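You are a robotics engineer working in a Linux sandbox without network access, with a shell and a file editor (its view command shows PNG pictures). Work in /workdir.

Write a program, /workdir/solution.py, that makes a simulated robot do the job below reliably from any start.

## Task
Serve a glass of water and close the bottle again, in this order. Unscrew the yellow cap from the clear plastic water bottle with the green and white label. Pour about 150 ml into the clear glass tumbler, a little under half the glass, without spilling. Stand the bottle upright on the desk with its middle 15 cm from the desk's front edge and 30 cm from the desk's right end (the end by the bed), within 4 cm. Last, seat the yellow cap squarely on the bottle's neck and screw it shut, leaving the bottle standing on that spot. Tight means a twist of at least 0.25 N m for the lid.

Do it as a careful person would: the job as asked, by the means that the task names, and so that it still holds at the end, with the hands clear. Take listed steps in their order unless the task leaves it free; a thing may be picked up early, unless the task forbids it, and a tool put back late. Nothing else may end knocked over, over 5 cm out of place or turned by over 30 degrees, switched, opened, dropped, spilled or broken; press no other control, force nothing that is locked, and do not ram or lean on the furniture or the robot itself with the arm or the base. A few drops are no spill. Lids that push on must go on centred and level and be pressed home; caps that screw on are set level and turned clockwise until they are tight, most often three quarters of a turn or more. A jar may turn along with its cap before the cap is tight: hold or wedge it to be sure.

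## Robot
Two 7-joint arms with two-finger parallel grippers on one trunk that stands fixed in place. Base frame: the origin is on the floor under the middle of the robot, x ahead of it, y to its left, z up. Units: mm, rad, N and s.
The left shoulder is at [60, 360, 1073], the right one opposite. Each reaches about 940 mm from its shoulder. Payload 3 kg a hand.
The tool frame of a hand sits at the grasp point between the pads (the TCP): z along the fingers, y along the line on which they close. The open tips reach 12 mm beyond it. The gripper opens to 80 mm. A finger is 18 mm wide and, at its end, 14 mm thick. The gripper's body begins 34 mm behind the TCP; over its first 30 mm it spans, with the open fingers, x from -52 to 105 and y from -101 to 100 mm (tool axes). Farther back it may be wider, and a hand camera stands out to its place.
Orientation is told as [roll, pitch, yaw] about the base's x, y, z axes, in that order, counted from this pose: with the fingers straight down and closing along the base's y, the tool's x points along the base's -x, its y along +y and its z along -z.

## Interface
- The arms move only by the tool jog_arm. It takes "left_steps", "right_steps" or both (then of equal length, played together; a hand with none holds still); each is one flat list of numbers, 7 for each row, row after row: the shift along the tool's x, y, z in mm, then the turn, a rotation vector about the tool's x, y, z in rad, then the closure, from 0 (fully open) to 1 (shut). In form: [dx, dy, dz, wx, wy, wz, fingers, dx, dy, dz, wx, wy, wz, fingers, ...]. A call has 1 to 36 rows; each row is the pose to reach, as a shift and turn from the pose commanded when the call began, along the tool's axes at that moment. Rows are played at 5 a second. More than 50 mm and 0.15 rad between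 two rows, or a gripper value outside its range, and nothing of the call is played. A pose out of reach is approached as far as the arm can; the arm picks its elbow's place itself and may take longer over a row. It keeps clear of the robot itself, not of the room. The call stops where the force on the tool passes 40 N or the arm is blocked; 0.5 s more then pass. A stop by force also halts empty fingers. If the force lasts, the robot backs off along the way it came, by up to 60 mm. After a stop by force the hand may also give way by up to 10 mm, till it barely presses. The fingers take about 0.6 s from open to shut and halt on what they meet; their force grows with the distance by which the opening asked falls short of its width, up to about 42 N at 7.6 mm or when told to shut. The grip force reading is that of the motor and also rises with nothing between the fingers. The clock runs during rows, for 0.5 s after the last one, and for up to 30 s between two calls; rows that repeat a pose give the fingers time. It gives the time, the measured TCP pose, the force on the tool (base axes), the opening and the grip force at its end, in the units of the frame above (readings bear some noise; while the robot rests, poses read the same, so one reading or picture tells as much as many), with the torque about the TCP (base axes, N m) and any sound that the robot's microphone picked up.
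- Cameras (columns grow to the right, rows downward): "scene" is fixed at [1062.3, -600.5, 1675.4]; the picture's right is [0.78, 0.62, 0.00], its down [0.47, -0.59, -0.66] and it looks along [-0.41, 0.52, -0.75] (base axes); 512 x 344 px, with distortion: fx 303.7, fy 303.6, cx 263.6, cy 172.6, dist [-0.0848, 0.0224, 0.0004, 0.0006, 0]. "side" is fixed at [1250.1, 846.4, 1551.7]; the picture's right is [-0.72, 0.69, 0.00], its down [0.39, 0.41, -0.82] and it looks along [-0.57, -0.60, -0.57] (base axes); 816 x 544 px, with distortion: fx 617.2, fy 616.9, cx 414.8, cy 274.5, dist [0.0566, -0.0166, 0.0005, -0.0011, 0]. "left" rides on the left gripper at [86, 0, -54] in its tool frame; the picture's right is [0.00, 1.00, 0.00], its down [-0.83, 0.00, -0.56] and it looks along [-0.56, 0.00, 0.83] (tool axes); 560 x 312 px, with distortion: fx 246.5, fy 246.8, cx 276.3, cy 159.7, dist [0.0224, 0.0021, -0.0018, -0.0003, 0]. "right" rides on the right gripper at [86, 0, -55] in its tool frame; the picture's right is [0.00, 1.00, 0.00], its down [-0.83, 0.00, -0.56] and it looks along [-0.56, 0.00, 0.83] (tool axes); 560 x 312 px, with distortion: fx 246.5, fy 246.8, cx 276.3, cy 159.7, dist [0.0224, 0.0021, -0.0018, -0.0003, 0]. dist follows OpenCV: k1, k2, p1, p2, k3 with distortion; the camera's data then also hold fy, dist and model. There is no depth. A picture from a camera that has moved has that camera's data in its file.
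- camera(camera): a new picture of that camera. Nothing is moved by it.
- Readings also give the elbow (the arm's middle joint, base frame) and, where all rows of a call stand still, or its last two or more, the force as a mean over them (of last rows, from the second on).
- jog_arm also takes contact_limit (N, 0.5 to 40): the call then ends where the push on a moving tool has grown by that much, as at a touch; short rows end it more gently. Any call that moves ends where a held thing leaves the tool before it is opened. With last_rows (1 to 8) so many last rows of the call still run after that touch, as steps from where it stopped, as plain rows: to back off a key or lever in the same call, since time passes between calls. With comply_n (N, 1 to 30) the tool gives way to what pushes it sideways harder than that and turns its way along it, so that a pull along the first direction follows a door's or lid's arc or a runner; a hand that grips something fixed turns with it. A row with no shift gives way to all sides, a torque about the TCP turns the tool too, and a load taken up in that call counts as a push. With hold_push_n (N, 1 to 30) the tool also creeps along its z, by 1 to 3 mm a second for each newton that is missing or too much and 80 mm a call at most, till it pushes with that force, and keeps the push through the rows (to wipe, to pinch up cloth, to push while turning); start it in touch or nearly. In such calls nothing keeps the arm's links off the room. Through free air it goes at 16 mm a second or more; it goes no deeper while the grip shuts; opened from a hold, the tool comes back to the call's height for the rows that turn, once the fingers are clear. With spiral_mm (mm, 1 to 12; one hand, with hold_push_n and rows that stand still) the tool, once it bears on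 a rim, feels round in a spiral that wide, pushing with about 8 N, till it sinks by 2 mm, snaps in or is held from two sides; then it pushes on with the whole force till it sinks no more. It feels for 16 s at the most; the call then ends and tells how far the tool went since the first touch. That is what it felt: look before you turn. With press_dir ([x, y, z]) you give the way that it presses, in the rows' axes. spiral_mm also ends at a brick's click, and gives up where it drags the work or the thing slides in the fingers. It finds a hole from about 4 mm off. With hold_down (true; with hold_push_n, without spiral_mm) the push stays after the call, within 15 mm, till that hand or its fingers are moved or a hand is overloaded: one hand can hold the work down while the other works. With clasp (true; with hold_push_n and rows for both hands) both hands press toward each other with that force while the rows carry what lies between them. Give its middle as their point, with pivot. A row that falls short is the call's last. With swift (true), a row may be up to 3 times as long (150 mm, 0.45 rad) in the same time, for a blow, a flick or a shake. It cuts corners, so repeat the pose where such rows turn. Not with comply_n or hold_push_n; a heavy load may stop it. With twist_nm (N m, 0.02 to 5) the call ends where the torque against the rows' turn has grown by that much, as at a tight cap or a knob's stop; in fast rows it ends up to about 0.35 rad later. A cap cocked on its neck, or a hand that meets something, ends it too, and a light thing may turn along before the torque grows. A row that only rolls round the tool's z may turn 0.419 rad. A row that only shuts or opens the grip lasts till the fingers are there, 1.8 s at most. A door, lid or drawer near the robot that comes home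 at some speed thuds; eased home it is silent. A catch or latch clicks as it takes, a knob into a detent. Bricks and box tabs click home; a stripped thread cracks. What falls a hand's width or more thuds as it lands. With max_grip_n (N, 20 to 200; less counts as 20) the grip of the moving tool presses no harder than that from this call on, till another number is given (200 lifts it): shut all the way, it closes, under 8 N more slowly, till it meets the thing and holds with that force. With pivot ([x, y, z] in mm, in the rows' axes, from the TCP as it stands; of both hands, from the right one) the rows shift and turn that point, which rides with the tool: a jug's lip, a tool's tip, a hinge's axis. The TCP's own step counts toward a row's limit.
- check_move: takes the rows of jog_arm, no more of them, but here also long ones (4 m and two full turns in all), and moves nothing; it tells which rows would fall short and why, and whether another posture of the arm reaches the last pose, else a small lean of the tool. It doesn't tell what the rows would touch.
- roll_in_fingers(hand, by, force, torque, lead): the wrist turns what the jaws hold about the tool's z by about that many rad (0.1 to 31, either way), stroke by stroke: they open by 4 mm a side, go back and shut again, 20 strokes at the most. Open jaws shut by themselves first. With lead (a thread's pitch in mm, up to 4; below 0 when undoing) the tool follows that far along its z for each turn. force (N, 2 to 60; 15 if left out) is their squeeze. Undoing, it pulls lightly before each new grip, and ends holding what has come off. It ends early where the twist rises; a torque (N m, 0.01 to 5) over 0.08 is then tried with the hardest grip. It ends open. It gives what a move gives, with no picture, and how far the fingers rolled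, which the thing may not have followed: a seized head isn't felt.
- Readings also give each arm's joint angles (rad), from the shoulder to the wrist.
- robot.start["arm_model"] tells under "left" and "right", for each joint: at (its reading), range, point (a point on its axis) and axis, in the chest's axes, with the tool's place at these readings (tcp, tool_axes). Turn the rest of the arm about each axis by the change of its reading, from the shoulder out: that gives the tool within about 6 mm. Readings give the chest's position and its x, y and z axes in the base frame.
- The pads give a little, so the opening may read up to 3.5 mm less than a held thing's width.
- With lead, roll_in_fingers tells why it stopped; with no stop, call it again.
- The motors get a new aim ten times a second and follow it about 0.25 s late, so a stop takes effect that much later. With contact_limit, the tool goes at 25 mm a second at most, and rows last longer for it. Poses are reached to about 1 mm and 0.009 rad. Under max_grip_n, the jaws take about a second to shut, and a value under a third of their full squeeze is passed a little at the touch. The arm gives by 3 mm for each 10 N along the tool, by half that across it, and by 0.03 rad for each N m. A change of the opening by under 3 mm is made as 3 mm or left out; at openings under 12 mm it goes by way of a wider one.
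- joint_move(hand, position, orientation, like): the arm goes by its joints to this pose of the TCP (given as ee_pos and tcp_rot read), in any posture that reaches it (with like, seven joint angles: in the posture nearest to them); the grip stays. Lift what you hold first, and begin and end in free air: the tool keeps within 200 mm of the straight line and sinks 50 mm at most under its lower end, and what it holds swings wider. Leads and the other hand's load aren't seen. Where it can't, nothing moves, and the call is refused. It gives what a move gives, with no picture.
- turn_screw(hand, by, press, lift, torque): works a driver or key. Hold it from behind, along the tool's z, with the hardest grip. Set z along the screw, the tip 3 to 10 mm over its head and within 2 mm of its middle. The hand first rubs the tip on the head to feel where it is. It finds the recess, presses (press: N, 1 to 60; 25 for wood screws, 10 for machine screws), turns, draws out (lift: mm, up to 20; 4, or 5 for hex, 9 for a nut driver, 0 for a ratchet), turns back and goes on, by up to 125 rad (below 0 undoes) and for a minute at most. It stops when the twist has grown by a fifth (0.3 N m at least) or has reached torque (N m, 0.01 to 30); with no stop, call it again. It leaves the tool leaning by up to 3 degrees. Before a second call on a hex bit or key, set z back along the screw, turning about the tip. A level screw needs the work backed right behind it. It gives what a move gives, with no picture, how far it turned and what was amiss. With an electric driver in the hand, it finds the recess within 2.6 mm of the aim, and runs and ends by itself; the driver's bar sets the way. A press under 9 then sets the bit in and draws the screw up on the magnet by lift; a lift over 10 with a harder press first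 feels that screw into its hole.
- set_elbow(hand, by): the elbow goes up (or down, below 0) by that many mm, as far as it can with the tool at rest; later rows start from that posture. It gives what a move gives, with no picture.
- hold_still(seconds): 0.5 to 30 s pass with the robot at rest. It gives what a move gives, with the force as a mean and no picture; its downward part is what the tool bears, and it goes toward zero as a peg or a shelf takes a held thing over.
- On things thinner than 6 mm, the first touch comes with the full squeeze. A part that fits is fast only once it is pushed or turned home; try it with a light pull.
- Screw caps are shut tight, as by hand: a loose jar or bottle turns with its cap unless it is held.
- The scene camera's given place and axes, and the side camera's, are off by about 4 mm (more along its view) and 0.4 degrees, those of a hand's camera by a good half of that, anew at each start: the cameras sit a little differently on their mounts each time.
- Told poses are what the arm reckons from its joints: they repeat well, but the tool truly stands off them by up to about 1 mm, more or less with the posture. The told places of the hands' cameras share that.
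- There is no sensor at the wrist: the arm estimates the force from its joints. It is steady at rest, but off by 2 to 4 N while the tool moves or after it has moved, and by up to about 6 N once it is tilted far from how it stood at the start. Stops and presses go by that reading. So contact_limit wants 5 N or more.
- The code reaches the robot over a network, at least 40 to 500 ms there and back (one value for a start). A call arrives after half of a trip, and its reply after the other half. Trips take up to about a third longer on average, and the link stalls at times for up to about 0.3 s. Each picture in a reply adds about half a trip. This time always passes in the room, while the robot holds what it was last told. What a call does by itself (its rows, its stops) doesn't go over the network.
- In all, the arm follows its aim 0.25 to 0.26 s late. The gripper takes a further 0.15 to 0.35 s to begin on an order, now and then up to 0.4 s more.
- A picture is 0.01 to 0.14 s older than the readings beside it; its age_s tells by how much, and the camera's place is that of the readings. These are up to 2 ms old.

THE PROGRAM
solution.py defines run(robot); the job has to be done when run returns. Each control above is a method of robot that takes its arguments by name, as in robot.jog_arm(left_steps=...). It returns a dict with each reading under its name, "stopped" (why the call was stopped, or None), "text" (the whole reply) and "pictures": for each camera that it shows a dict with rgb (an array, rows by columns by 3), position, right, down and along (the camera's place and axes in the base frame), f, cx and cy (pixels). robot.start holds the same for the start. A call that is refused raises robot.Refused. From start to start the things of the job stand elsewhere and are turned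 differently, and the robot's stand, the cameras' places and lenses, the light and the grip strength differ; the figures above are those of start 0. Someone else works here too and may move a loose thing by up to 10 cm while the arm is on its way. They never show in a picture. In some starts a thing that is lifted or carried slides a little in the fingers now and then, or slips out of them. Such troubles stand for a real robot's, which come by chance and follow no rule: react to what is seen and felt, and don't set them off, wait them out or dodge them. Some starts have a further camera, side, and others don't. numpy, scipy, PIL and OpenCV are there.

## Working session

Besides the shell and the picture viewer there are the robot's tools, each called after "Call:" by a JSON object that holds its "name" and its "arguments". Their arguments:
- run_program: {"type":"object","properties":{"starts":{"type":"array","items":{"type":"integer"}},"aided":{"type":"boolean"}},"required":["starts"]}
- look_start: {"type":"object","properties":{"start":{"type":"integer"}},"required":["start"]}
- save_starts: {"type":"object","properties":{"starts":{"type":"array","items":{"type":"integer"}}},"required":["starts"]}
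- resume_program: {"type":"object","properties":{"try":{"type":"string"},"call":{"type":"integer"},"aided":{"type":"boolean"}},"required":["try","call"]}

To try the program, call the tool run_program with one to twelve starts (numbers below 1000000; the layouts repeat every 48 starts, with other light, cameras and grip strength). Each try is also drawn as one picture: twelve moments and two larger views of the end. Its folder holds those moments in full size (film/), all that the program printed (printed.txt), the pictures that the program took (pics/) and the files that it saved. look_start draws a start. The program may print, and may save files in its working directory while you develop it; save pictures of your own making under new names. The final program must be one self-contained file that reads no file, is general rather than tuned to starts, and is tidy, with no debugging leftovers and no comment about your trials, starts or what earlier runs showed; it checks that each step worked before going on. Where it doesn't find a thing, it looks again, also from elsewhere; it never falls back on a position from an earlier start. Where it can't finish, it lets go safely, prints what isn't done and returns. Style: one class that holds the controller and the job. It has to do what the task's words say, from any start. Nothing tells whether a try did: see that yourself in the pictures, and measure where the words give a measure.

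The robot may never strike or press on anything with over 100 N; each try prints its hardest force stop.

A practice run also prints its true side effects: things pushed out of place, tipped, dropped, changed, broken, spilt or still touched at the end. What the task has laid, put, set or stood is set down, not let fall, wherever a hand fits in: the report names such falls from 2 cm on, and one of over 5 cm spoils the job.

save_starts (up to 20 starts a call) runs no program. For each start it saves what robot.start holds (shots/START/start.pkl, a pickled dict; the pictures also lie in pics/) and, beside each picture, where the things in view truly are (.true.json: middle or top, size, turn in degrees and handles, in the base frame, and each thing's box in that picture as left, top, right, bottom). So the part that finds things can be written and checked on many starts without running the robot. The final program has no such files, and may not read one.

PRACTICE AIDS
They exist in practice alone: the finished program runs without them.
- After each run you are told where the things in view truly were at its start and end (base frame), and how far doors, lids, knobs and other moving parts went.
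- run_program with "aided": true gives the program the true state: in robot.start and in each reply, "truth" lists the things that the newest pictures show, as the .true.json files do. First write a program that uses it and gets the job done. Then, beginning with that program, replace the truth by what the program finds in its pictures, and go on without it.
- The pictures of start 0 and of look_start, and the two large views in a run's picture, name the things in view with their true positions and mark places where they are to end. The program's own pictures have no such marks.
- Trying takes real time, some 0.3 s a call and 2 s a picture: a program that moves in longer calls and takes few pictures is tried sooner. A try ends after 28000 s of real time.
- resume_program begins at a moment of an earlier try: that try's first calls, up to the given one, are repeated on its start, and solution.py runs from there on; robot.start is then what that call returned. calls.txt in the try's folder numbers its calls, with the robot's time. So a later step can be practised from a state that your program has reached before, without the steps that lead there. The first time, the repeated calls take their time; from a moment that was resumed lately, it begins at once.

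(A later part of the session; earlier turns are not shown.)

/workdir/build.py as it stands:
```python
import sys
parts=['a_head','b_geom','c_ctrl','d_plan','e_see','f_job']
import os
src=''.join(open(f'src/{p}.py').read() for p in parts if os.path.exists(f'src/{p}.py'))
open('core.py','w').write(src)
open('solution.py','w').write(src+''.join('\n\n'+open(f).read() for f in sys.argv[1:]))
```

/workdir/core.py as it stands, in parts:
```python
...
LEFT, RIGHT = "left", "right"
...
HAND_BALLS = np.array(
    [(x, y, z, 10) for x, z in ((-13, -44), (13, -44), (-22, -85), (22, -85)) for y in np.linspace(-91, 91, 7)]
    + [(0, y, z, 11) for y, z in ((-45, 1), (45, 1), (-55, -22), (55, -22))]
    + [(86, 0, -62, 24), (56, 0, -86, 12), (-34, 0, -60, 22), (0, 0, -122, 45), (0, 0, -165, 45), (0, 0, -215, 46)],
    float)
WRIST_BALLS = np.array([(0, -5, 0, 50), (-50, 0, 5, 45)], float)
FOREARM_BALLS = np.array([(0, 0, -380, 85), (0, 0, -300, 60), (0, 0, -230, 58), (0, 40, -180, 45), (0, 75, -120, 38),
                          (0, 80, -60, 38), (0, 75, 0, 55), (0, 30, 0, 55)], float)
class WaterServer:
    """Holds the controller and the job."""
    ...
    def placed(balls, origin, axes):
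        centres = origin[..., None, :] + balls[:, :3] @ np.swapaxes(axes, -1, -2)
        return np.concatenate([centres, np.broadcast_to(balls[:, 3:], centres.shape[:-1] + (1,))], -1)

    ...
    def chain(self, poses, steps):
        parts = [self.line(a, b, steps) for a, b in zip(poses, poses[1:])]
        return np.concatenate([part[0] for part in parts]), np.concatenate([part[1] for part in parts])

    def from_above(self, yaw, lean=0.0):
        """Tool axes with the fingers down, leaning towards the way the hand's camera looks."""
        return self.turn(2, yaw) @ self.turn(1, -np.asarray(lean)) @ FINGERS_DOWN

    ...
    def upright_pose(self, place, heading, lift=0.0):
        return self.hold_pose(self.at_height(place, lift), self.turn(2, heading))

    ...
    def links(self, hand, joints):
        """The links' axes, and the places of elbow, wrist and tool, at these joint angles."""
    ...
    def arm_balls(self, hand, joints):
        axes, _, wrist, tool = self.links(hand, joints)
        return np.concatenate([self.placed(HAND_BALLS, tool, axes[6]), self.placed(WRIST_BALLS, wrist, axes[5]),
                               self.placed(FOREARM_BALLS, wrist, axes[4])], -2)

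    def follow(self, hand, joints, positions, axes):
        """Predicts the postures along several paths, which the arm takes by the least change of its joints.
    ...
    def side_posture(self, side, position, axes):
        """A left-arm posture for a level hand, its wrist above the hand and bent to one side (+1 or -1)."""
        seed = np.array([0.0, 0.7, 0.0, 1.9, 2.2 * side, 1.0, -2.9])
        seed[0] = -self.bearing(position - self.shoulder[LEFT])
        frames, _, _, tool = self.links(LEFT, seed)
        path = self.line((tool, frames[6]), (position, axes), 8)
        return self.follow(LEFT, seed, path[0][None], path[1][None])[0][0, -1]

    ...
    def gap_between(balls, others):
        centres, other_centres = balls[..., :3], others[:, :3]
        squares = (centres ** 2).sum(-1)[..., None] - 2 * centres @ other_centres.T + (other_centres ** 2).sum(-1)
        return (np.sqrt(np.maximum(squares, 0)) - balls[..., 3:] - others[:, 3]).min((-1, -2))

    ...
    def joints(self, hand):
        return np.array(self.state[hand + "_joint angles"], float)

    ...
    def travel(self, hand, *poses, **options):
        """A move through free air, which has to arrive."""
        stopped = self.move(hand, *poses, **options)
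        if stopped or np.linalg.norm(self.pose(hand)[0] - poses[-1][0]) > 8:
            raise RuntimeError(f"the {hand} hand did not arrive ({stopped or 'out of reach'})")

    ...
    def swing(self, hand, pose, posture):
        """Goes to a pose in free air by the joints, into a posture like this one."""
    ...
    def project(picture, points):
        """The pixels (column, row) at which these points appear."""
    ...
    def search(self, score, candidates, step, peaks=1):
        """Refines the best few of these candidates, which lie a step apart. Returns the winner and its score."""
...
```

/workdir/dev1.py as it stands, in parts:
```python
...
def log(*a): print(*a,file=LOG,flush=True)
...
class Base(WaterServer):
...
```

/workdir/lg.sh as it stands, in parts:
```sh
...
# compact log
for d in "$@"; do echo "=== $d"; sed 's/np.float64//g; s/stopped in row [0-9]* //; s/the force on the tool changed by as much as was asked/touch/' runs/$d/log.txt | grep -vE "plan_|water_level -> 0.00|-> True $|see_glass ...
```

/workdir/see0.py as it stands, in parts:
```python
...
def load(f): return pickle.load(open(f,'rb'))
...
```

```bash
cd /workdir; for i in 6 9 12 4; do echo "== $i"; sed -n '/^pour t/,$p' runs/017_start$i/log.txt | sed 's/np.float64//g' | cut -c1-420 | tail -14; done; grep -B3 -A3 "passed its limit" runs/017_start2/log.txt | cut -c1-300
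```

```text
== 6
pour t=115.3
  find_glass t=115.3
    #18 see_glass -> ([703.3   5.4], 0.37) true [705.0, 7.0]
    #18 see_glass -> ([703.3   5.4], 0.37) true [705.0, 7.0]
    #19 see_glass -> ([703.3   7.8], 0.44) true [705.0, 7.0]
    #19 see_glass -> ([703.4   8. ], 0.44) true [705.0, 7.0]
   >> t 129.3 right hand out of reach, approached as far as the arm can: row 19 (row 19: the arm would meet the other arm; short by 22.0 mm and 0.157 rad) L [678.0, -103.0, 912.7] 56.9 R [668.5, 39.9, 1072.3] 56.4
set_down t=129.3
   >> t 130.5 stopped in row 3 (left hand): the force on the tool changed by as much as was asked L [677.9, -103.1, 912.7] 56.9 R [668.5, 39.9, 1072.2] 56.4
clear_right t=130.5
  park_right t=130.5
clear_left t=133.6
== 9
    #21 see_glass -> ([752.3  63.8], 0.38) true [752.0, 64.0]
    #21 see_glass -> ([920.9  87.5], 0.45) true [752.0, 64.0]
    #22 see_glass -> ([751.8  63. ], 0.34) true [752.0, 64.0]
    #22 see_glass -> ([838.6 756.7], 0.51) true [752.0, 64.0]
    #23 see_glass -> ([752.5  63.2], 0.53) true [752.0, 64.0]
    #23 see_glass -> ([752.4  63.1], 0.53) true [752.0, 64.0]
    #24 see_glass -> ([751.6  64.2], 0.43) true [752.0, 64.0]
    #24 see_glass -> ([751.5  64.1], 0.43) true [752.0, 64.0]
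   >> t 139.1 right hand out of reach, approached as far as the arm can: row 18 (row 18: the arm would meet the other arm; short by 27.0 mm and 0.052 rad) L [677.3, -58.7, 912.9] 57.5 R [630.5, 35.6, 1095.0] 56.5
set_down t=139.1
   >> t 140.3 stopped in row 2 (left hand): the force on the tool changed by as much as was asked L [677.6, -59.3, 911.7] 57.5 R [630.6, 35.5, 1094.7] 56.5
clear_right t=140.3
  park_right t=140.3
clear_left t=143.6
== 12
pour t=132.6
  find_glass t=132.6
   >> t 137.6 right hand out of reach, approached as far as the arm can: row 15 (row 15: the arm would meet the other arm; short by 19.0 mm and 0.035 rad) L [676.5, -207.1, 912.5] 55.8 R [732.5, -27.8, 1050.4] 55.6
set_down t=137.6
   >> t 139.1 stopped in row 3 (left hand): the force on the tool changed by as much as was asked L [676.5, -207.0, 912.5] 55.8 R [732.6, -27.9, 1050.3] 55.6
clear_right t=139.1
  park_right t=139.1
   >> t 140.3 right hand out of reach, approached as far as the arm can: row 1 (row 1: the arm would meet the other arm; short by 15.0 mm and 0.087 rad) L [676.6, -207.0, 912.5] 55.8 R [731.1, -31.1, 1051.3] 55.6
clear_left t=140.3
   >> t 148.2 stops so far: 1, the hardest at 45 N | stopped in row 19 (left hand): the force on the tool passed its limit at 45 N (the readings are from after the stop) (hand on the other arm) L [618.8, -72.4, 1095.5] 79.8 R [724.1, -19.1, 1076.2] 55.6
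== 4
pour t=131.9
  find_glass t=131.9
   >> t 136.7 right hand out of reach, approached as far as the arm can: row 17 (row 17: the arm would meet the other arm; short by 5.0 mm and 0.017 rad) L [712.9, -139.8, 912.9] 55.9 R [700.3, -30.2, 1110.3] 55.5
set_down t=136.7
   >> t 138.0 stopped in row 3 (left hand): the force on the tool changed by as much as was asked L [713.3, -139.5, 912.9] 55.9 R [700.3, -30.6, 1110.3] 55.5
clear_right t=138.0
  park_right t=138.0
clear_left t=140.9
  seat_cap t=252.6
    #49 see_ring -> ([ 772.2 -178.8], 0.67) true [771.0, -179.0, 887.0] 0 lid [773.0, -182.0, 1020.0]
    #50 see_ring -> ([ 771.8 -178.6], 0.69) true [771.0, -179.0, 887.0] 0 lid [772.0, -179.0, 1012.0]
   >> t 262.2 stops so far: 1, the hardest at 40 N | stopped in row 9 (left hand): the force on the tool passed its limit at 40 N (the readings are from after the stop) L [770.6, -177.4, 909.6] 56.9 R [772.1, -178.5, 1000.3] 30.4
    #51 see_gap -> 3.90 true [772.0, -179.0, 994.0] 0
  #51 seat_cap -> True 
  tighten t=262.2
```

```bash
cd /workdir && sed -n '/^pour t/,$p' runs/017_start7/log.txt | sed 's/np.float64//g' | cut -c1-200; grep -h ">>" runs/017_*/log.txt | grep -v "changed by as much\|fingers rolled" | cut -c1-260 | head -30
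```

```text
pour t=136.9
  find_glass t=136.9
    #18 see_glass -> ([663.8 242.5], 0.17) true [665.0, 246.0]
    #18 see_glass -> ([740.3 800.9], 0.43) true [665.0, 246.0]
    #19 see_glass -> ([670.  236.1], 0.14) true [665.0, 246.0]
    #19 see_glass -> ([738.1 800.4], 0.45) true [665.0, 246.0]
    #20 see_glass -> ([668.6 240.3], 0.17) true [665.0, 246.0]
    #20 see_glass -> ([867.4 737.9], 0.37) true [665.0, 246.0]
    #21 see_glass -> ([674.  244.9], 0.14) true [665.0, 246.0]
    #21 see_glass -> ([773.5  -9. ], 0.37) true [665.0, 246.0]
    #22 see_glass -> ([672.4 240.3], 0.20) true [665.0, 246.0]
    #22 see_glass -> ([863.7 212.3], 0.42) true [665.0, 246.0]
    #23 see_glass -> ([664.3 245.5], 0.34) true [665.0, 246.0]
    #23 see_glass -> ([706.4 723.4], 0.39) true [665.0, 246.0]
  #23 find_glass -> False 
  #23 plan_pour -> (11.00, [-0.6  1.4  0. ], ..) 
  carry t=160.9 [619.3 152.7] -0.64
    #24 see_glass -> ([664.6 245.3], 0.34) true [665.0, 246.0]
    find_glass t=164.4
      #25 see_glass -> ([664.1 243.3], 0.19) true [665.0, 246.0]
      #25 see_glass -> ([740.2 800.1], 0.38) true [665.0, 246.0]
      #26 see_glass -> ([670.2 236.1], 0.11) true [665.0, 246.0]
      #26 see_glass -> ([737.5 802.1], 0.44) true [665.0, 246.0]
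      #27 see_glass -> ([667.9 239.9], 0.18) true [665.0, 246.0]
      #27 see_glass -> ([850.7 208. ], 0.41) true [665.0, 246.0]
      #28 see_glass -> ([674.4 244.5], 0.13) true [665.0, 246.0]
      #28 see_glass -> ([773.9  -8.9], 0.35) true [665.0, 246.0]
      #29 see_glass -> ([673.4 241.1], 0.18) true [665.0, 246.0]
      #29 see_glass -> ([862.  210.9], 0.41) true [665.0, 246.0]
      #30 see_glass -> ([664.4 245.3], 0.32) true [665.0, 246.0]
      #30 see_glass -> ([706.4 722.5], 0.40) true [665.0, 246.0]
    #30 find_glass -> False 
set_down t=186.7
   >> t 189.5 stopped in row 3 (left hand): the force on the tool changed by as much as was asked L [628.4, 122.7, 913.2] 57.6 R [663.4, 48.6, 1184.7] 55.6
clear_right t=189.5
  park_right t=189.5
clear_left t=192.6
   >> t 121.2 right hand out of reach, approached as far as the arm can: row 23 (row 23: the arm would meet the other arm; short by 15.0 mm and 0.052 rad) L [724.2, -102.0, 912.4] 56.3 R [659.0, -26.8, 1090.2] 55.7
   >> t 137.6 right hand out of reach, approached as far as the arm can: row 15 (row 15: the arm would meet the other arm; short by 19.0 mm and 0.035 rad) L [676.5, -207.1, 912.5] 55.8 R [732.5, -27.8, 1050.4] 55.6
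   >> t 140.3 right hand out of reach, approached as far as the arm can: row 1 (row 1: the arm would meet the other arm; short by 15.0 mm and 0.087 rad) L [676.6, -207.0, 912.5] 55.8 R [731.1, -31.1, 1051.3] 55.6
   >> t 148.2 stops so far: 1, the hardest at 45 N | stopped in row 19 (left hand): the force on the tool passed its limit at 45 N (the readings are from after the stop) (hand on the other arm) L [618.8, -72.4, 1095.5] 79.8 R [724.1, -19.1, 1076.2] 55.6
   >> t 262.2 stops so far: 1, the hardest at 40 N | stopped in row 9 (left hand): the force on the tool passed its limit at 40 N (the readings are from after the stop) L [770.6, -177.4, 909.6] 56.9 R [772.1, -178.5, 1000.3] 30.4
   >> t 292.4 stops so far: 1, the hardest at 40 N L [770.6, -177.5, 909.6] 56.9 R [772.8, -179.1, 997.8] 55.8
   >> t 293.8 stops so far: 1, the hardest at 40 N L [770.6, -177.5, 909.6] 56.9 R [772.5, -178.9, 1032.3] 55.8
   >> t 298.4 stops so far: 1, the hardest at 40 N L [770.7, -177.4, 909.6] 56.9 R [599.5, -379.2, 1094.0] 55.8
   >> t 300.0 stops so far: 1, the hardest at 40 N L [770.8, -177.7, 910.1] 80.0 R [599.6, -379.2, 1093.8] 55.8
   >> t 304.9 stops so far: 1, the hardest at 40 N L [691.5, -15.4, 1140.0] 80.0 R [599.6, -379.7, 1093.8] 55.8
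   >> t 307.0 stops so far: 1, the hardest at 40 N L [691.6, -15.4, 1140.1] 80.0 R [689.1, -265.0, 1221.4] 55.8
   >> t 245.3 the right tool went since the first touch: [-1.7, 1.2, -6.4] | stopped in row 1 (right hand): it sank and bears again, or is held from two sides L [770.7, -172.5, 911.3] 55.9 R [771.6, -176.3, 999.8] 30.7
   >> t 142.5 right hand out of reach, approached as far as the arm can: row 6 (row 6: the arm would meet the other arm; short by 6.0 mm and 0.157 rad) L [672.6, -208.4, 913.3] 57.0 R [734.8, -37.4, 1032.0] 56.3
   >> t 73.8 left hand out of reach, approached as far as the arm can: row 1 (row 1: the arm would meet the other arm; short by 10.0 mm and 0.0 rad) L [712.9, -139.4, 933.2] 57.0 R [713.0, -47.9, 1110.8] 79.9
   >> t 136.7 right hand out of reach, approached as far as the arm can: row 17 (row 17: the arm would meet the other arm; short by 5.0 mm and 0.017 rad) L [712.9, -139.8, 912.9] 55.9 R [700.3, -30.2, 1110.3] 55.5
   >> t 150.9 right hand out of reach, approached as far as the arm can: row 27 (row 27: the arm would meet the other arm; short by 13.0 mm and 0.122 rad) L [673.1, -135.9, 912.6] 57.0 R [694.7, 4.9, 1071.2] 55.4
   >> t 129.3 right hand out of reach, approached as far as the arm can: row 19 (row 19: the arm would meet the other arm; short by 22.0 mm and 0.157 rad) L [678.0, -103.0, 912.7] 56.9 R [668.5, 39.9, 1072.3] 56.4
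   >> t 187.4 left hand out of reach, approached as far as the arm can: row 2 (row 2: the arm is stretched; short by 7.0 mm and 0.0 rad) L [799.8, -199.1, 911.9] 80.0 R [731.2, -318.2, 1265.7] 55.4
   >> t 201.9 heard: thud | stopped in row 7 (right hand): the held thing left the tool L [799.6, -199.2, 912.2] 56.9 R [771.5, -367.6, 959.4] 14.5
   >> t 139.1 right hand out of reach, approached as far as the arm can: row 18 (row 18: the arm would meet the other arm; short by 27.0 mm and 0.052 rad) L [677.3, -58.7, 912.9] 57.5 R [630.5, 35.6, 1095.0] 56.5
```

```bash
cd /workdir && cat > t7.py <<'EOF'
import pickle,glob,numpy as np,sys
from core import *
class R: pass
r=R();r.start=pickle.load(open('shots/4/start.pkl','rb'));w=WaterServer(r)
names=['hb']*28+['fing']*4+['cam','camarm','bump','h1','h2','h3']+['w1','w2']+[f'f{i}' for i in range(8)]
out=[]
for f in sorted(glob.glob(sys.argv[1])):
    d=pickle.load(open(f,'rb'));st=d['st']
    L=w.arm_balls(LEFT,np.array(st['left_joint angles']));Rr=w.arm_balls(RIGHT,np.array(st['right_joint angles']))
    D=np.linalg.norm(L[:,None,:3]-Rr[None,:,:3],axis=-1)-L[:,None,3]-Rr[None,:,3];i,j=np.unravel_index(D.argmin(),D.shape)
    out.append((round(D.min()),f[5:45],names[i],names[j],st['t']))
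for o in sorted(out)[:32]: print(*o)
EOF
python3 t7.py 'runs/01[67]_*/*.pkl'; grep -B6 -A8 "t 73.8" runs/017_start4/log.txt | sed 's/np.float64//g'| cut -c1-200;  grep -B4 -A8 "t 187.4" runs/017_start8/log.txt | sed 's/np.float64//g'| cut -c1-200
```

```text
11 016_start15/058_seat_cap_right.pkl bump fing 236.6
14 016_start1/052_seat_cap_right.pkl bump fing 219.1
14 017_start13/056_seat_cap_right.pkl bump fing 202.6
15 016_start10/049_seat_cap_right.pkl bump fing 231.9
15 017_start3/058_seat_cap_right.pkl bump fing 245.3
16 016_start0/049_seat_cap_right.pkl bump fing 232.9
16 017_start2/051_seat_cap_right.pkl bump fing 262.2
16 017_start8/057_seat_cap_right.pkl bump fing 226.7
19 017_start3/057_seat_cap_right.pkl bump fing 239.2
21 016_start1/051_seat_cap_right.pkl bump fing 212.2
28 016_start15/057_seat_cap_right.pkl bump fing 232.9
30 017_start7/021_find_glass_right.pkl f1 hb 152.7
30 017_start7/028_find_glass_right.pkl f1 hb 178.5
32 017_start2/050_seat_cap_right.pkl bump fing 258.1
32 017_start3/056_seat_cap_right.pkl bump fing 235.6
32 017_start7/005_find_glass_right.pkl hb h3 23.2
33 016_start1/020_sight_held_bottle_left.pk f6 fing 130.9
33 016_start10/048_seat_cap_right.pkl bump fing 227.3
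33 017_start13/055_seat_cap_right.pkl bump fing 198.9
34 016_start1/050_seat_cap_right.pkl bump fing 208.9
34 017_start8/056_seat_cap_right.pkl bump fing 222.9
35 016_start0/048_seat_cap_right.pkl bump fing 228.3
35 017_start9/024_find_glass_right.pkl bump fing 133.7
36 016_start0/015_unscrew_right.pkl bump fing 96.0
36 017_start11/017_find_glass_right.pkl bump fing 106.3
37 016_start15/056_seat_cap_right.pkl bump fing 231.8
38 017_start13/019_unscrew_right.pkl bump fing 101.1
39 017_start11/015_unscrew_right.pkl bump fing 93.8
39 017_start13/054_seat_cap_right.pkl bump fing 197.9
39 017_start3/015_unscrew_right.pkl bump fing 101.0
39 017_start31/015_unscrew_right.pkl bump fing 124.4
40 016_start0/014_sight_shut_cap_right.pkl bump fing 63.8
  #9 sight_bottle -> True true [711.0, 265.0, 886.0] 0 own [713.  263.4]
  #10 sight_held_bottle -> ([ 5.6  1.5 -1.4], 0.89) open 57.0 true [-2.4  0.9 -0.3] 0
#10 plan_stand -> (23.39, [ 725.8 -170.2], -1.14, [ 0.5  1.   0.2  1.3  2.2  0.7 -2.6]) 
#10 plan_stand -> (23.39, [ 725.8 -170.2], -1.14, [ 0.5  1.   0.2  1.3  2.2  0.7 -2.6]) 
carry t=45.2 [ 725.8 -170.2] -1.14
  #11 see_glass -> ([764.9   4.2], 0.90) true [766.0, 5.0]
   >> t 73.8 left hand out of reach, approached as far as the arm can: row 1 (row 1: the arm would meet the other arm; short by 10.0 mm and 0.0 rad) L [712.9, -139.4, 933.2] 57.0 R [713.0, -47.9, 1110
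  #12 sight_held_bottle -> ([ 5.6  2.4 -1.2], 0.88) open 57.0 true [-1.6  1.2 -0.7] 0
#12 carry -> True 
set_down t=73.8
   >> t 77.1 stopped in row 10 (left hand): the force on the tool changed by as much as was asked L [713.7, -139.3, 912.6] 57.0 R [713.0, -47.9, 1110.8] 79.9
centre_over_cap t=77.1
  #13 see_cap -> ([ 716.1 -141.8], 0.47) true [715.0, -141.0, 990.0] 0
  #13 see_gap -> 0.07 true [715.0, -141.0, 990.0] 0
  #14 see_cap -> ([ 713.2 -141.9], 0.72) true [715.0, -141.0, 990.0] 0
    set_down t=177.0
   >> t 179.9 stopped in row 9 (left hand): the force on the tool changed by as much as was asked L [799.5, -199.8, 914.3] 57.0 R [731.2, -318.1, 1265.7] 55.4
    #48 sight_bottle -> True true [806.0, -208.0, 886.0] 0 own [ 803.  -207.2]
    #49 sight_bottle -> True true [806.0, -208.0, 886.0] 0 own [ 804.2 -208.2]
   >> t 187.4 left hand out of reach, approached as far as the arm can: row 2 (row 2: the arm is stretched; short by 7.0 mm and 0.0 rad) L [799.8, -199.1, 911.9] 80.0 R [731.2, -318.2, 1265.7] 55.4
    #50 sight_held_bottle -> ([11.4 -0.7  2.9], 0.86) open 57.4 true [6.5 0.7 0.2] 1
close_bottle t=190.2
  pick_cap t=190.2 (0.00)
    #51 see_cap -> ([ 769.4 -405.7], 0.97) true [769.0, -407.0, 786.0] 0
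  #51 pick_cap -> True 
  seat_cap t=199.8
   >> t 201.9 heard: thud | stopped in row 7 (right hand): the held thing left the tool L [799.6, -199.2, 912.2] 56.9 R [771.5, -367.6, 959.4] 14.5
  #51 seat_cap -> False 
```

```bash
cd /workdir && sed -i 's/sorted(out)\[:32\]/sorted(out)[:int(sys.argv[2])]/' t7.py && python3 t7.py 'runs/017_start4/01[1-3]*.pkl' 5; python3 - <<'EOF'
import pickle,numpy as np
d=pickle.load(open('/workdir/runs/017_start4/012_sight_held_bottle_left.pkl','rb'))['st']
print({k:v for k,v in d.items() if 'joint' in k or 'elbow' in k or 'ee_pos' in k or 'rot' in k})
EOF
grep -n "camera\|jog" runs/017_start4/calls.txt | sed -n 40,52p; ls runs/017_start4 runs/017_start4/film | head -80 | tr '\n' ' '
```

```text
55 017_start4/012_sight_held_bottle_left.pk w1 fing 73.8
70 017_start4/013_sight_shut_cap_right.pkl bump fing 80.0
277 017_start4/011_glass_stays_right.pkl hb hb 48.4
{'left_ee_pos': [712.9, -139.4, 933.2], 'left_tcp_rot': [-0.004, -1.428, -1.119], 'left_joint angles': [0.426, 0.831, 0.208, 1.468, 2.236, 0.679, -2.62], 'left_elbow': [315.0, 224.8, 1226.0], 'right_ee_pos': [713.0, -47.9, 1110.8], 'right_tcp_rot': [0.002, 0.107, 0.785], 'right_joint angles': [0.353, 0.73, 0.195, 0.88, -0.159, 1.646, -0.283], 'right_elbow': [309.1, -251.1, 1255.1], "right joints allow a turn about the tool's z of": [2.443, -3.491], "left joints allow a turn about the tool's z of": [0.175, -5.061]}
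41:41 73.8 s jog_arm
42:42 74.1 s camera
43:43 77.1 s jog_arm
44:44 80.0 s jog_arm
45:45 80.3 s camera
46:46 84.1 s jog_arm
47:47 84.4 s camera
48:48 88.2 s jog_arm
49:49 88.5 s camera
50:50 92.3 s jog_arm
51:51 94.0 s jog_arm
53:53 119.6 s jog_arm
54:54 121.5 s jog_arm
runs/017_start4: 001_look_down_right.pkl 002_look_down_right.pkl 003_look_down_left.pkl 004_find_glass_right.pkl 005_find_glass_right.pkl 006_glass_stays_right.pkl 007_sight_bottle_left.pkl 008_sight_bottle_left.pkl 009_sight_bottle_left.pkl 010_sight_held_bottle_left.pkl 011_glass_stays_right.pkl 012_sight_held_bottle_left.pkl 013_sight_shut_cap_right.pkl 014_sight_shut_cap_right.pkl 015_sight_shut_cap_right.pkl 016_unscrew_right.pkl 017_sight_cap_right.pkl calls.txt film film.png log.txt pics printed.txt solution.py  runs/017_start4/film: 00_0s.png 01_12s.png 02_25s.png 03_33s.png 04_45s.png 05_58s.png 06_69s.png 07_80s.png 08_94s.png 09_118s.png 10_137s.png 11_147s.png 
```

View /workdir/runs/017_start12/film.png

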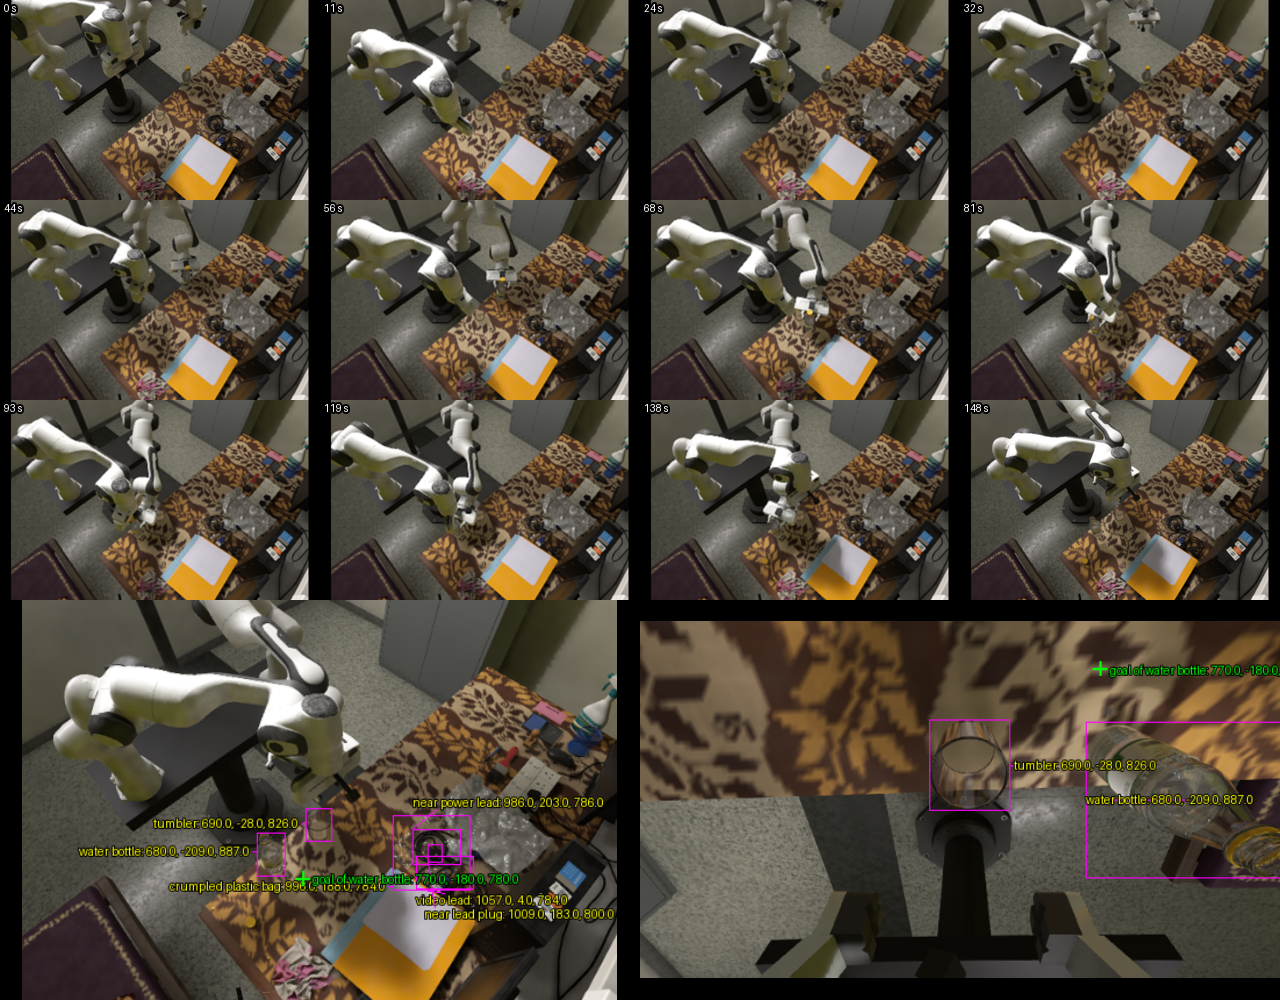

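```bash
cd /workdir && cat > x4.py <<'EOF'
def run(robot):
  try:
    s=Base(robot);s.corner=np.array([670.,-480]);s.glass=np.array([2000.,0]);rng=np.random.default_rng(0);out=[]
    s.travel(RIGHT,(np.array([560.,-380,1200]),s.from_above(.6)),speed=240)
    for place,head,side in (((713,-100),-1.12,1),((650,60),-.9,1),((700,-60),-.35,-1)):
        pose=s.upright_pose(np.array(place,float),head,150);q=s.side_posture(side,*pose);s.swing(LEFT,pose,q)
        B=s.arm_balls(LEFT,s.joints(LEFT));p0,A0=s.commanded[RIGHT];n=0
        while n<170:
            k=rng.choice([3,10,17,24,27,21,32,34,35,36,37,37,38,38,39,39,41,42,43,44,45,46,47]);d=rng.normal(size=3)+[0,-.5,.6];d/=np.linalg.norm(d)
            yaw,lean=rng.uniform(-.8,2.6),rng.uniform(0,.7);A=s.from_above(yaw,lean)
            j=rng.choice([3,10,17,24,28,29,32,34,35,36,37]);off=A@HAND_BALLS[j,:3]
            P=B[k,:3]-off+d*np.linspace(300,20,33)[:,None];via=(p0+P[0])/2+[0,0,40]
            P=np.vstack([via,P]);AA=np.array([s.from_above((yaw+.6)/2,lean/2)]+[A]*33)
            path=s.chain([(p0,A0),(P[0],AA[0]),(P[1],AA[1])],8);PP=np.vstack([path[0],P[2:]]);AP=np.concatenate([path[1],AA[2:]])
            post,miss=s.follow(RIGHT,s.joints(RIGHT),PP[None],AP[None]);gap=s.gap_between(s.arm_balls(RIGHT,post[0]),B)
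            if miss.max()>1 or gap[:17].min()<95 or gap.min()>0: continue
            rows=np.column_stack([(P-p0)@A0,Rotation.from_matrix(A0.T@AA).as_rotvec(),np.zeros(34)])
            r=robot.check_move(right_steps=rows.ravel().tolist());n+=1
            out.append(dict(L=s.joints(LEFT),post=post[0,15:],text=r['text'],keys=list(r)))
            if n<4: log(r['text'][:900],{k:v for k,v in r.items() if k not in('text','truth')})
    pickle.dump(out,open('cm.pkl','wb'))
  except Exception: log(traceback.format_exc())
EOF
python3 build.py dev1.py x4.py
```

```text
(no output)
```

Call:
{"name": "run_program", "arguments": {"starts": [4], "aided": true}}

```text
start 4: the program ran to its end; ended at 233 s after 514 calls; force stops 0; side effects: none; picture: runs/018_start4/film.png
truly, at the start (base frame, mm): water bottle middle [711.0, 265.0, 886.0], turned -91.0 degrees; tumbler middle [766.0, 5.0, 826.0], turned -15.0 degrees; front desk strip top [805.0, 185.0, 780.0], turned -90.0 degrees; lid middle [711.0, 265.0, 990.0], turned -91.0 degrees
truly, at the end (base frame, mm): water bottle middle [711.0, 265.0, 886.0], turned -91.0 degrees; tumbler middle [766.0, 5.0, 826.0], turned -15.0 degrees; front desk strip top [805.0, 185.0, 780.0], turned -90.0 degrees; lid middle [711.0, 265.0, 990.0], turned -91.0 degrees
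```

```bash
cd /workdir; head -c 3500 runs/018_start4/log.txt; ls runs/018_start4
```

```text
right hand would fall short: row 31, 32, 33, 34 (row 31: the arm would meet the other arm; short by 10.0 mm and 0.0 rad; no clear posture reaches the last pose from here) {'stopped': None, 'right hand would fall short': 'row 31, 32, 33, 34 (row 31: the arm would meet the other arm; short by 10.0 mm and 0.0 rad; no clear posture reaches the last pose from here)', 'pictures': {}}
every row is in reach {'stopped': None, 'every row is in reach': '', 'pictures': {}}
every row is in reach {'stopped': None, 'every row is in reach': '', 'pictures': {}}
right hand would fall short: row 23, 24, 25, 26, 27, 28, 29, 30, 31, 32, 33, 34 (row 23: the arm would meet the other arm; short by 9.0 mm and 0.0 rad; no clear posture reaches the last pose from here) {'stopped': None, 'right hand would fall short': 'row 23, 24, 25, 26, 27, 28, 29, 30, 31, 32, 33, 34 (row 23: the arm would meet the other arm; short by 9.0 mm and 0.0 rad; no clear posture reaches the last pose from here)', 'pictures': {}}
right hand would fall short: row 22, 23, 24, 25, 26, 27, 28, 29, 30, 31, 32, 33, 34 (row 22: the arm would meet the other arm; short by 11.0 mm and 0.0 rad; no clear posture reaches the last pose from here) {'stopped': None, 'right hand would fall short': 'row 22, 23, 24, 25, 26, 27, 28, 29, 30, 31, 32, 33, 34 (row 22: the arm would meet the other arm; short by 11.0 mm and 0.0 rad; no clear posture reaches the last pose from here)', 'pictures': {}}
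right hand would fall short: row 18, 19, 20, 21, 22, 23, 24, 25, 26, 27, 28, 29, 30, 31, 32, 33, 34 (row 18: the arm would meet the other arm; short by 5.0 mm and 0.0 rad; no clear posture reaches the last pose from here) {'stopped': None, 'right hand would fall short': 'row 18, 19, 20, 21, 22, 23, 24, 25, 26, 27, 28, 29, 30, 31, 32, 33, 34 (row 18: the arm would meet the other arm; short by 5.0 mm and 0.0 rad; no clear posture reaches the last pose from here)', 'pictures': {}}
right hand would fall short: row 25, 26, 27, 28, 29, 30, 31, 32, 33, 34 (row 25: the arm would meet the other arm; short by 4.0 mm and 0.0 rad; no clear posture reaches the last pose from here) {'stopped': None, 'right hand would fall short': 'row 25, 26, 27, 28, 29, 30, 31, 32, 33, 34 (row 25: the arm would meet the other arm; short by 4.0 mm and 0.0 rad; no clear posture reaches the last pose from here)', 'pictures': {}}
right hand would fall short: row 24, 25, 26, 27, 28, 29, 30, 31, 32, 33, 34 (row 24: the arm would meet the other arm; short by 3.0 mm and 0.0 rad; no clear posture reaches the last pose from here) {'stopped': None, 'right hand would fall short': 'row 24, 25, 26, 27, 28, 29, 30, 31, 32, 33, 34 (row 24: the arm would meet the other arm; short by 3.0 mm and 0.0 rad; no clear posture reaches the last pose from here)', 'pictures': {}}
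right hand would fall short: row 23, 24, 25, 26, 27, 28, 29, 30, 31, 32, 33, 34 (row 23: the arm would meet the other arm; short by 5.0 mm and 0.0 rad; no clear posture reaches the last pose from here) {'stopped': None, 'right hand would fall short': 'row 23, 24, 25, 26, 27, 28, 29, 30, 31, 32, 33, 34 (row 23: the arm would meet the other arm; short by 5.0 mm and 0.0 rad; no clear posture reaches the last pose from here)', 'pictures': {}}
calls.txt
cm.pkl
film
film.png
log.txt
pics
printed.txt
solution.py
```

```bash
cd /workdir && cat > t8.py <<'EOF'
import pickle,glob,numpy as np,sys,re,collections
from core import *
class R: pass
r=R();r.start=pickle.load(open('shots/4/start.pkl','rb'));w=WaterServer(r)
names=['hb']*28+['fing']*4+['cam','camarm','bump','h1','h2','h3']+['w1','w2']+[f'f{i}' for i in range(8)]
data=[]
for o in pickle.load(open('runs/018_start4/cm.pkl','rb')):
    m=re.search(r'\(row (\d+): ([a-z ]+); short by ([\d.]+)',o['text'])
    if m and ('other arm' not in m[2] or int(m[1])<3): continue
    k=int(m[1])-2 if m else None
    data.append((o['L'],o['post'],k,float(m[3]) if m else 0))
if __name__=='__main__':
  print(len(data),sum(d[2] is None for d in data))
  by=collections.defaultdict(list)
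  for L,post,k,sh in data:
    if k is None: continue
    Lb=w.arm_balls(LEFT,L);Rr=w.arm_balls(RIGHT,post[k-1])
    D=np.linalg.norm(Lb[:,None,:3]-Rr[None,:,:3],axis=-1)-Lb[:,None,3]-Rr[None,:,3];i,j=np.unravel_index(D.argmin(),D.shape)
    by[names[i],names[j]].append(round(D.min()))
  for k,v in sorted(by.items()): print(k,sorted(v))
EOF
python3 t8.py
```

```text
509 126
('bump', 'f6') [0]
('bump', 'fing') [-18, -1, 29]
('bump', 'h1') [-54, -24]
('cam', 'hb') [-21]
('f0', 'bump') [-20, -9, 14, 20]
('f0', 'h3') [57]
('f0', 'hb') [-26, -11, -10, -9, -5, 8, 29, 44, 83]
('f1', 'fing') [10, 12]
('f1', 'hb') [-5, -2, 0, 1, 6, 11, 14]
('f2', 'bump') [17, 25]
('f2', 'cam') [-3, 7]
('f2', 'fing') [2, 4, 6, 8, 8, 10, 15, 43]
('f2', 'hb') [-4, -1, 2, 2, 3, 3, 6, 6, 6, 8, 10, 15, 25, 42, 65, 87]
('f3', 'bump') [-23, -12, -9]
('f3', 'cam') [-33, 10, 19]
('f3', 'fing') [-33, -26, -18, -17, -16, -12, -10, -10, -9, -8, -4, 4, 5]
('f3', 'hb') [-39, -33, -30, -29, -15, -15, -9, -6, -3, -3, 1, 2, 5]
('f4', 'bump') [-34]
('f4', 'f6') [-51]
('f4', 'fing') [-32, -30]
('f4', 'h1') [-37]
('f4', 'h2') [16]
('f4', 'h3') [4]
('f4', 'hb') [-42, -41, -35, -32, -31, -28, -26, -24, -24, -21, 1, 52]
('f5', 'bump') [-27]
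('f5', 'cam') [-52, -49, -27, 5]
('f5', 'f6') [-27]
('f5', 'fing') [-34, -34, -28, -9]
('f5', 'h2') [-37]
('f5', 'hb') [-39, -38, -34, -29]
('f6', 'bump') [-61, -51, -48, -47, -46, -44, -43, -41, -41, -39, -39, -24, -23, -22, -15, -5]
('f6', 'cam') [-55, -45, -38, -38, -36, -23]
('f6', 'f6') [-69, -62, -58, -52, -43, -37, -23, -6, 16]
('f6', 'fing') [-62, -59, -58, -57, -55, -54, -53, -49, -49, -49, -48, -48, -47, -46, -43, -42, -42, -39, -38, -31, -31, -30, -30, -28, -20, -19, -11, -5, -3, -2, 0]
('f6', 'h1') [-49, -37, -26, -24, 9]
('f6', 'h2') [-12]
('f6', 'h3') [-63, -48, -46, -21, 2, 5, 27]
('f6', 'hb') [-58, -56, -53, -52, -52, -51, -49, -47, -44, -44, -43, -41, -41, -41, -40, -38, -36, -34, -33, -32, -31, -29, -29, -27, -26, -26, -25, -21, -20, -19, -17, -14, -14, -13, 1]
('f7', 'bump') [1]
('f7', 'f6') [-61]
('f7', 'fing') [-11, -7, -7, -6, -6, -4, -3, -1, 1, 3, 3, 4, 4, 5]
('f7', 'hb') [-9, -7, -6, -6, -5, -4, -3, -2, -2, -1, -1]
('fing', 'h1') [-33, -33, -32, -27, -18, -3]
('fing', 'h2') [12]
('fing', 'h3') [6, 8, 9]
('fing', 'hb') [-13]
('h1', 'bump') [-56, -43, -40, -34]
('h1', 'cam') [-39, -12, 3, 5]
('h1', 'fing') [-35, -32, -30, -17, -15, -15, -15, -10]
('h1', 'hb') [-47, -39, -38, -37, -37, -36, -34, -28, -27, -27, -26, -23, -23, -9]
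('h2', 'bump') [11]
('h3', 'bump') [3, 18]
('h3', 'h3') [2]
('h3', 'hb') [-2, 11, 20]
('hb', 'bump') [-23, -12]
('hb', 'f6') [-23]
('hb', 'fing') [-15, -11, -7, -7]
('hb', 'h1') [-42, -42, -41, -39, -37, -33, -27, -22, -19, -7, -4]
('hb', 'h2') [1, 5, 6, 9]
('hb', 'h3') [-1, -1, 5]
('hb', 'hb') [-13, -12, -1]
('w1', 'cam') [7, 7, 14, 24, 40, 48, 50, 71, 76, 77]
('w1', 'fing') [3, 8, 9, 9, 10, 10, 11, 12, 16, 19, 22, 26, 27, 29, 29, 31, 33, 35, 36, 40, 41, 49, 50, 51, 53, 66]
('w1', 'hb') [2, 3, 4, 5, 8, 13, 13, 22, 23, 57]
```

```bash
cd /workdir && cat > t9.py <<'EOF'
from t8 import *
import core
def balls(hand,q,sg):
    axes,_,wrist,tool=w.links(hand,q)
    return np.concatenate([w.placed(HAND_BALLS,tool,axes[6]),w.placed(WRIST_BALLS*[1,sg,1,1],wrist,axes[5]),w.placed(FOREARM_BALLS*[1,sg,1,1],wrist,axes[4])],-2)
print(w.handedness)
for sl in (1,-1):
  for sr in (1,-1):
    g=[];by=collections.defaultdict(list);free=[]
    for L,post,k,sh in data:
        Lb=balls(LEFT,L,sl)
        if k is None: free.append(w.gap_between(balls(RIGHT,post,sr),Lb).min());continue
        Rr=balls(RIGHT,post[k-1],sr)
        D=np.linalg.norm(Lb[:,None,:3]-Rr[None,:,:3],axis=-1)-Lb[:,None,3]-Rr[None,:,3];i,j=np.unravel_index(D.argmin(),D.shape)
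        g.append(D.min());by[names[i]].append(round(D.min()));by['R'+names[j]].append(round(D.min()))
    print(sl,sr,np.percentile(g,[1,10,25,50,75,90,99]).round(),'free',np.percentile(free,[1,10,50,90]).round())
    if sl==-1:
        for k,v in sorted(by.items()): print('    ',k,len(v),np.percentile(v,[0,10,50,90,100]).round())
EOF
python3 t9.py
```

```text
{'left': np.float64(-1.0), 'right': np.float64(1.0)}
1 1 [-61. -47. -34. -12.   5.  21.  72.] free [-77. -53. -29. -13.]
1 -1 [-58. -46. -33. -12.   5.  22.  72.] free [-62. -45. -28. -13.]
-1 1 [-45. -23.  -3.   4.   9.  15.  42.] free [-50. -39. -17.  21.]
     Rbump 37 [-56. -27.  10.  20.  38.]
     Rcam 16 [-39. -16.   0.   5.  11.]
     Rf6 4 [-43. -37. -12.   2.   3.]
     Rfing 107 [-35. -11.   7.  16.  32.]
     Rh1 22 [-54. -42. -27.  -4.   8.]
     Rh2 11 [-2.  1.  9. 24. 24.]
     Rh3 15 [-1. -1.  5. 39. 68.]
     Rhb 171 [-47. -18.   2.  12.  83.]
     bump 7 [-54. -36. -15.  -1.   0.]
     cam 1 [-21. -21. -21. -21. -21.]
     f0 15 [-26. -16.   8.  64.  83.]
     f1 10 [-5. -2.  8. 12. 14.]
     f2 59 [-4. -2.  5. 13. 42.]
     f3 8 [ 1.  1.  3.  9. 10.]
     f4 7 [-1. -0.  2.  5.  6.]
     f5 5 [ 8.  9. 11. 13. 14.]
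     f6 24 [-4. -3.  3.  8. 13.]
     f7 28 [-6. -2.  2.  6.  8.]
     fing 11 [-33. -33. -13.   9.  12.]
     h1 38 [-56. -43. -27.  -1.  13.]
     h2 2 [ 7.  7.  9. 11. 11.]
     h3 21 [-2.  3. 15. 32. 38.]
     hb 42 [-42. -37. -11.   5.   9.]
     w1 101 [-43.   0.   8.  17.  23.]
     w2 4 [14. 14. 18. 23. 23.]
-1 -1 [-45. -22.  -3.   4.   9.  15.  42.] free [-50. -39. -17.  21.]
     Rbump 38 [-56. -26.  10.  20.  38.]
     Rcam 16 [-39. -16.   0.   5.  11.]
     Rf6 1 [-2. -2. -2. -2. -2.]
     Rfing 107 [-35. -11.   7.  16.  32.]
     Rh1 24 [-54. -42. -27.  -5.   8.]
     Rh2 12 [-2.  1.  8. 23. 24.]
     Rh3 14 [-1. -1.  6. 44. 68.]
     Rhb 171 [-47. -18.   2.  12.  83.]
     bump 7 [-54. -45. -18.  -2.  -1.]
     cam 2 [-21. -19. -10.  -2.   0.]
     f0 15 [-26. -16.   8.  64.  83.]
     f1 10 [-5. -2.  8. 12. 14.]
     f2 59 [-4. -2.  5. 13. 42.]
     f3 8 [ 1.  1.  3.  9. 10.]
     f4 7 [-1. -0.  2.  5.  6.]
     f5 5 [ 8.  9. 11. 13. 14.]
     f6 24 [-4. -3.  3.  8. 13.]
     f7 28 [-6. -2.  2.  6.  8.]
     fing 12 [-33. -33. -16.   9.  12.]
     h1 38 [-56. -43. -27.  -1.  13.]
     h2 2 [ 7.  7.  9. 11. 11.]
     h3 20 [-2.  3. 16. 32. 38.]
     hb 43 [-42. -36.  -9.   5.   9.]
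     w1 99 [-8.  0.  8. 17. 23.]
     w2 4 [14. 14. 18. 23. 23.]
```

```bash
cd /workdir && cat > t10.py <<'EOF'
from t8 import *
import cv2
ims=[]
for i in (0,):
  st=pickle.load(open(f'shots/{i}/start.pkl','rb'))
  for cam,sc in (('side',1.6),):
    p=st['pictures'][cam];im=cv2.resize(p['rgb'],None,fx=sc,fy=sc)
    for h in (LEFT,RIGHT):
        axes,_,wrist,tool=w.links(h,np.array(st[h+'_joint angles']))
        for sg,col in ((1,(255,0,0)),(-1,(0,255,0))):
            for b in w.placed(FOREARM_BALLS[3:7]*[1,sg,1,1],wrist,axes[4]):
                u=w.project(p,b[:3])*sc;rad=b[3]*p['f']/((b[:3]-p['position'])@p['along'])*sc;cv2.circle(im,tuple(u.astype(int)),int(rad),col,1)
    cv2.imwrite('/tmp/a.png',im[:520,300:1306,::-1])
EOF
python3 t10.py
```

```text
(no output)
```

View /tmp/a.png

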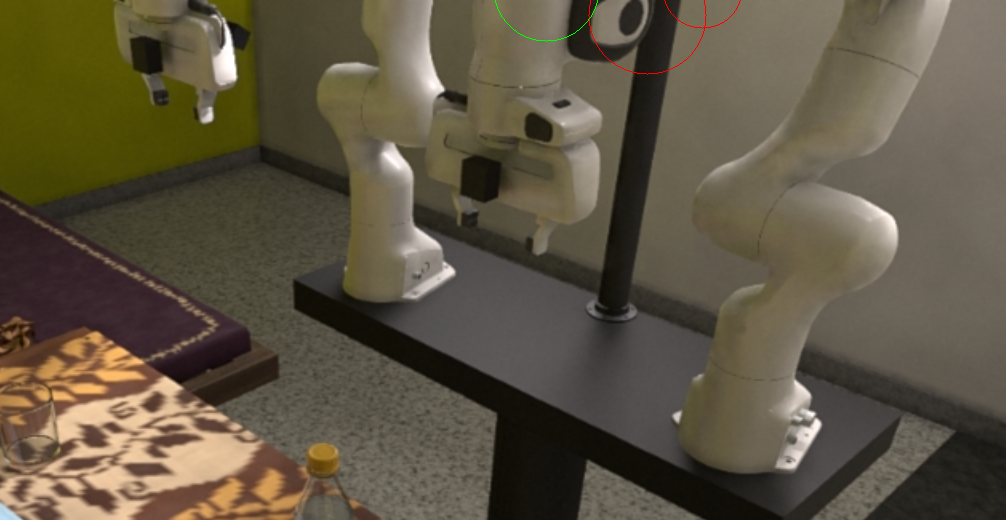

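```bash
cd /workdir && cat > t10.py <<'EOF'
from t8 import *
import cv2
ims=[]
st0=pickle.load(open(f'shots/4/start.pkl','rb'));p=st0['pictures']['scene']
for fr,st in (('runs/017_start4/film/07_80s.png',pickle.load(open('runs/017_start4/013_sight_shut_cap_right.pkl','rb'))['st']),('runs/018_start4/film/'+sorted(__import__('os').listdir('runs/018_start4/film'))[2],{'left_joint angles':data[5][0]})):
    im=cv2.imread(fr);print(im.shape,p['rgb'].shape);sc=3*im.shape[1]/p['rgb'].shape[1];im=cv2.resize(im,None,fx=3,fy=3,interpolation=cv2.INTER_CUBIC)
    for h in (LEFT,RIGHT):
        if h+'_joint angles' not in st: continue
        axes,_,wrist,tool=w.links(h,np.array(st[h+'_joint angles']))
        for sg,col in ((1,(0,0,255)),(-1,(0,255,0))):
            for b in w.placed(FOREARM_BALLS[3:7]*[1,sg,1,1],wrist,axes[4]):
                u=w.project(p,b[:3])*sc;rad=b[3]*p['f']/((b[:3]-p['position'])@p['along'])*sc;cv2.circle(im,tuple(u.astype(int)),int(rad),col,1)
    H,W=im.shape[:2];ims.append(im[:int(H*.7),int(W*.3):int(W*.8)])
cv2.imwrite('/tmp/a.png',np.hstack(ims))
EOF
python3 t10.py
```

```text
(400, 640, 3) (344, 512, 3)
(400, 640, 3) (344, 512, 3)
```

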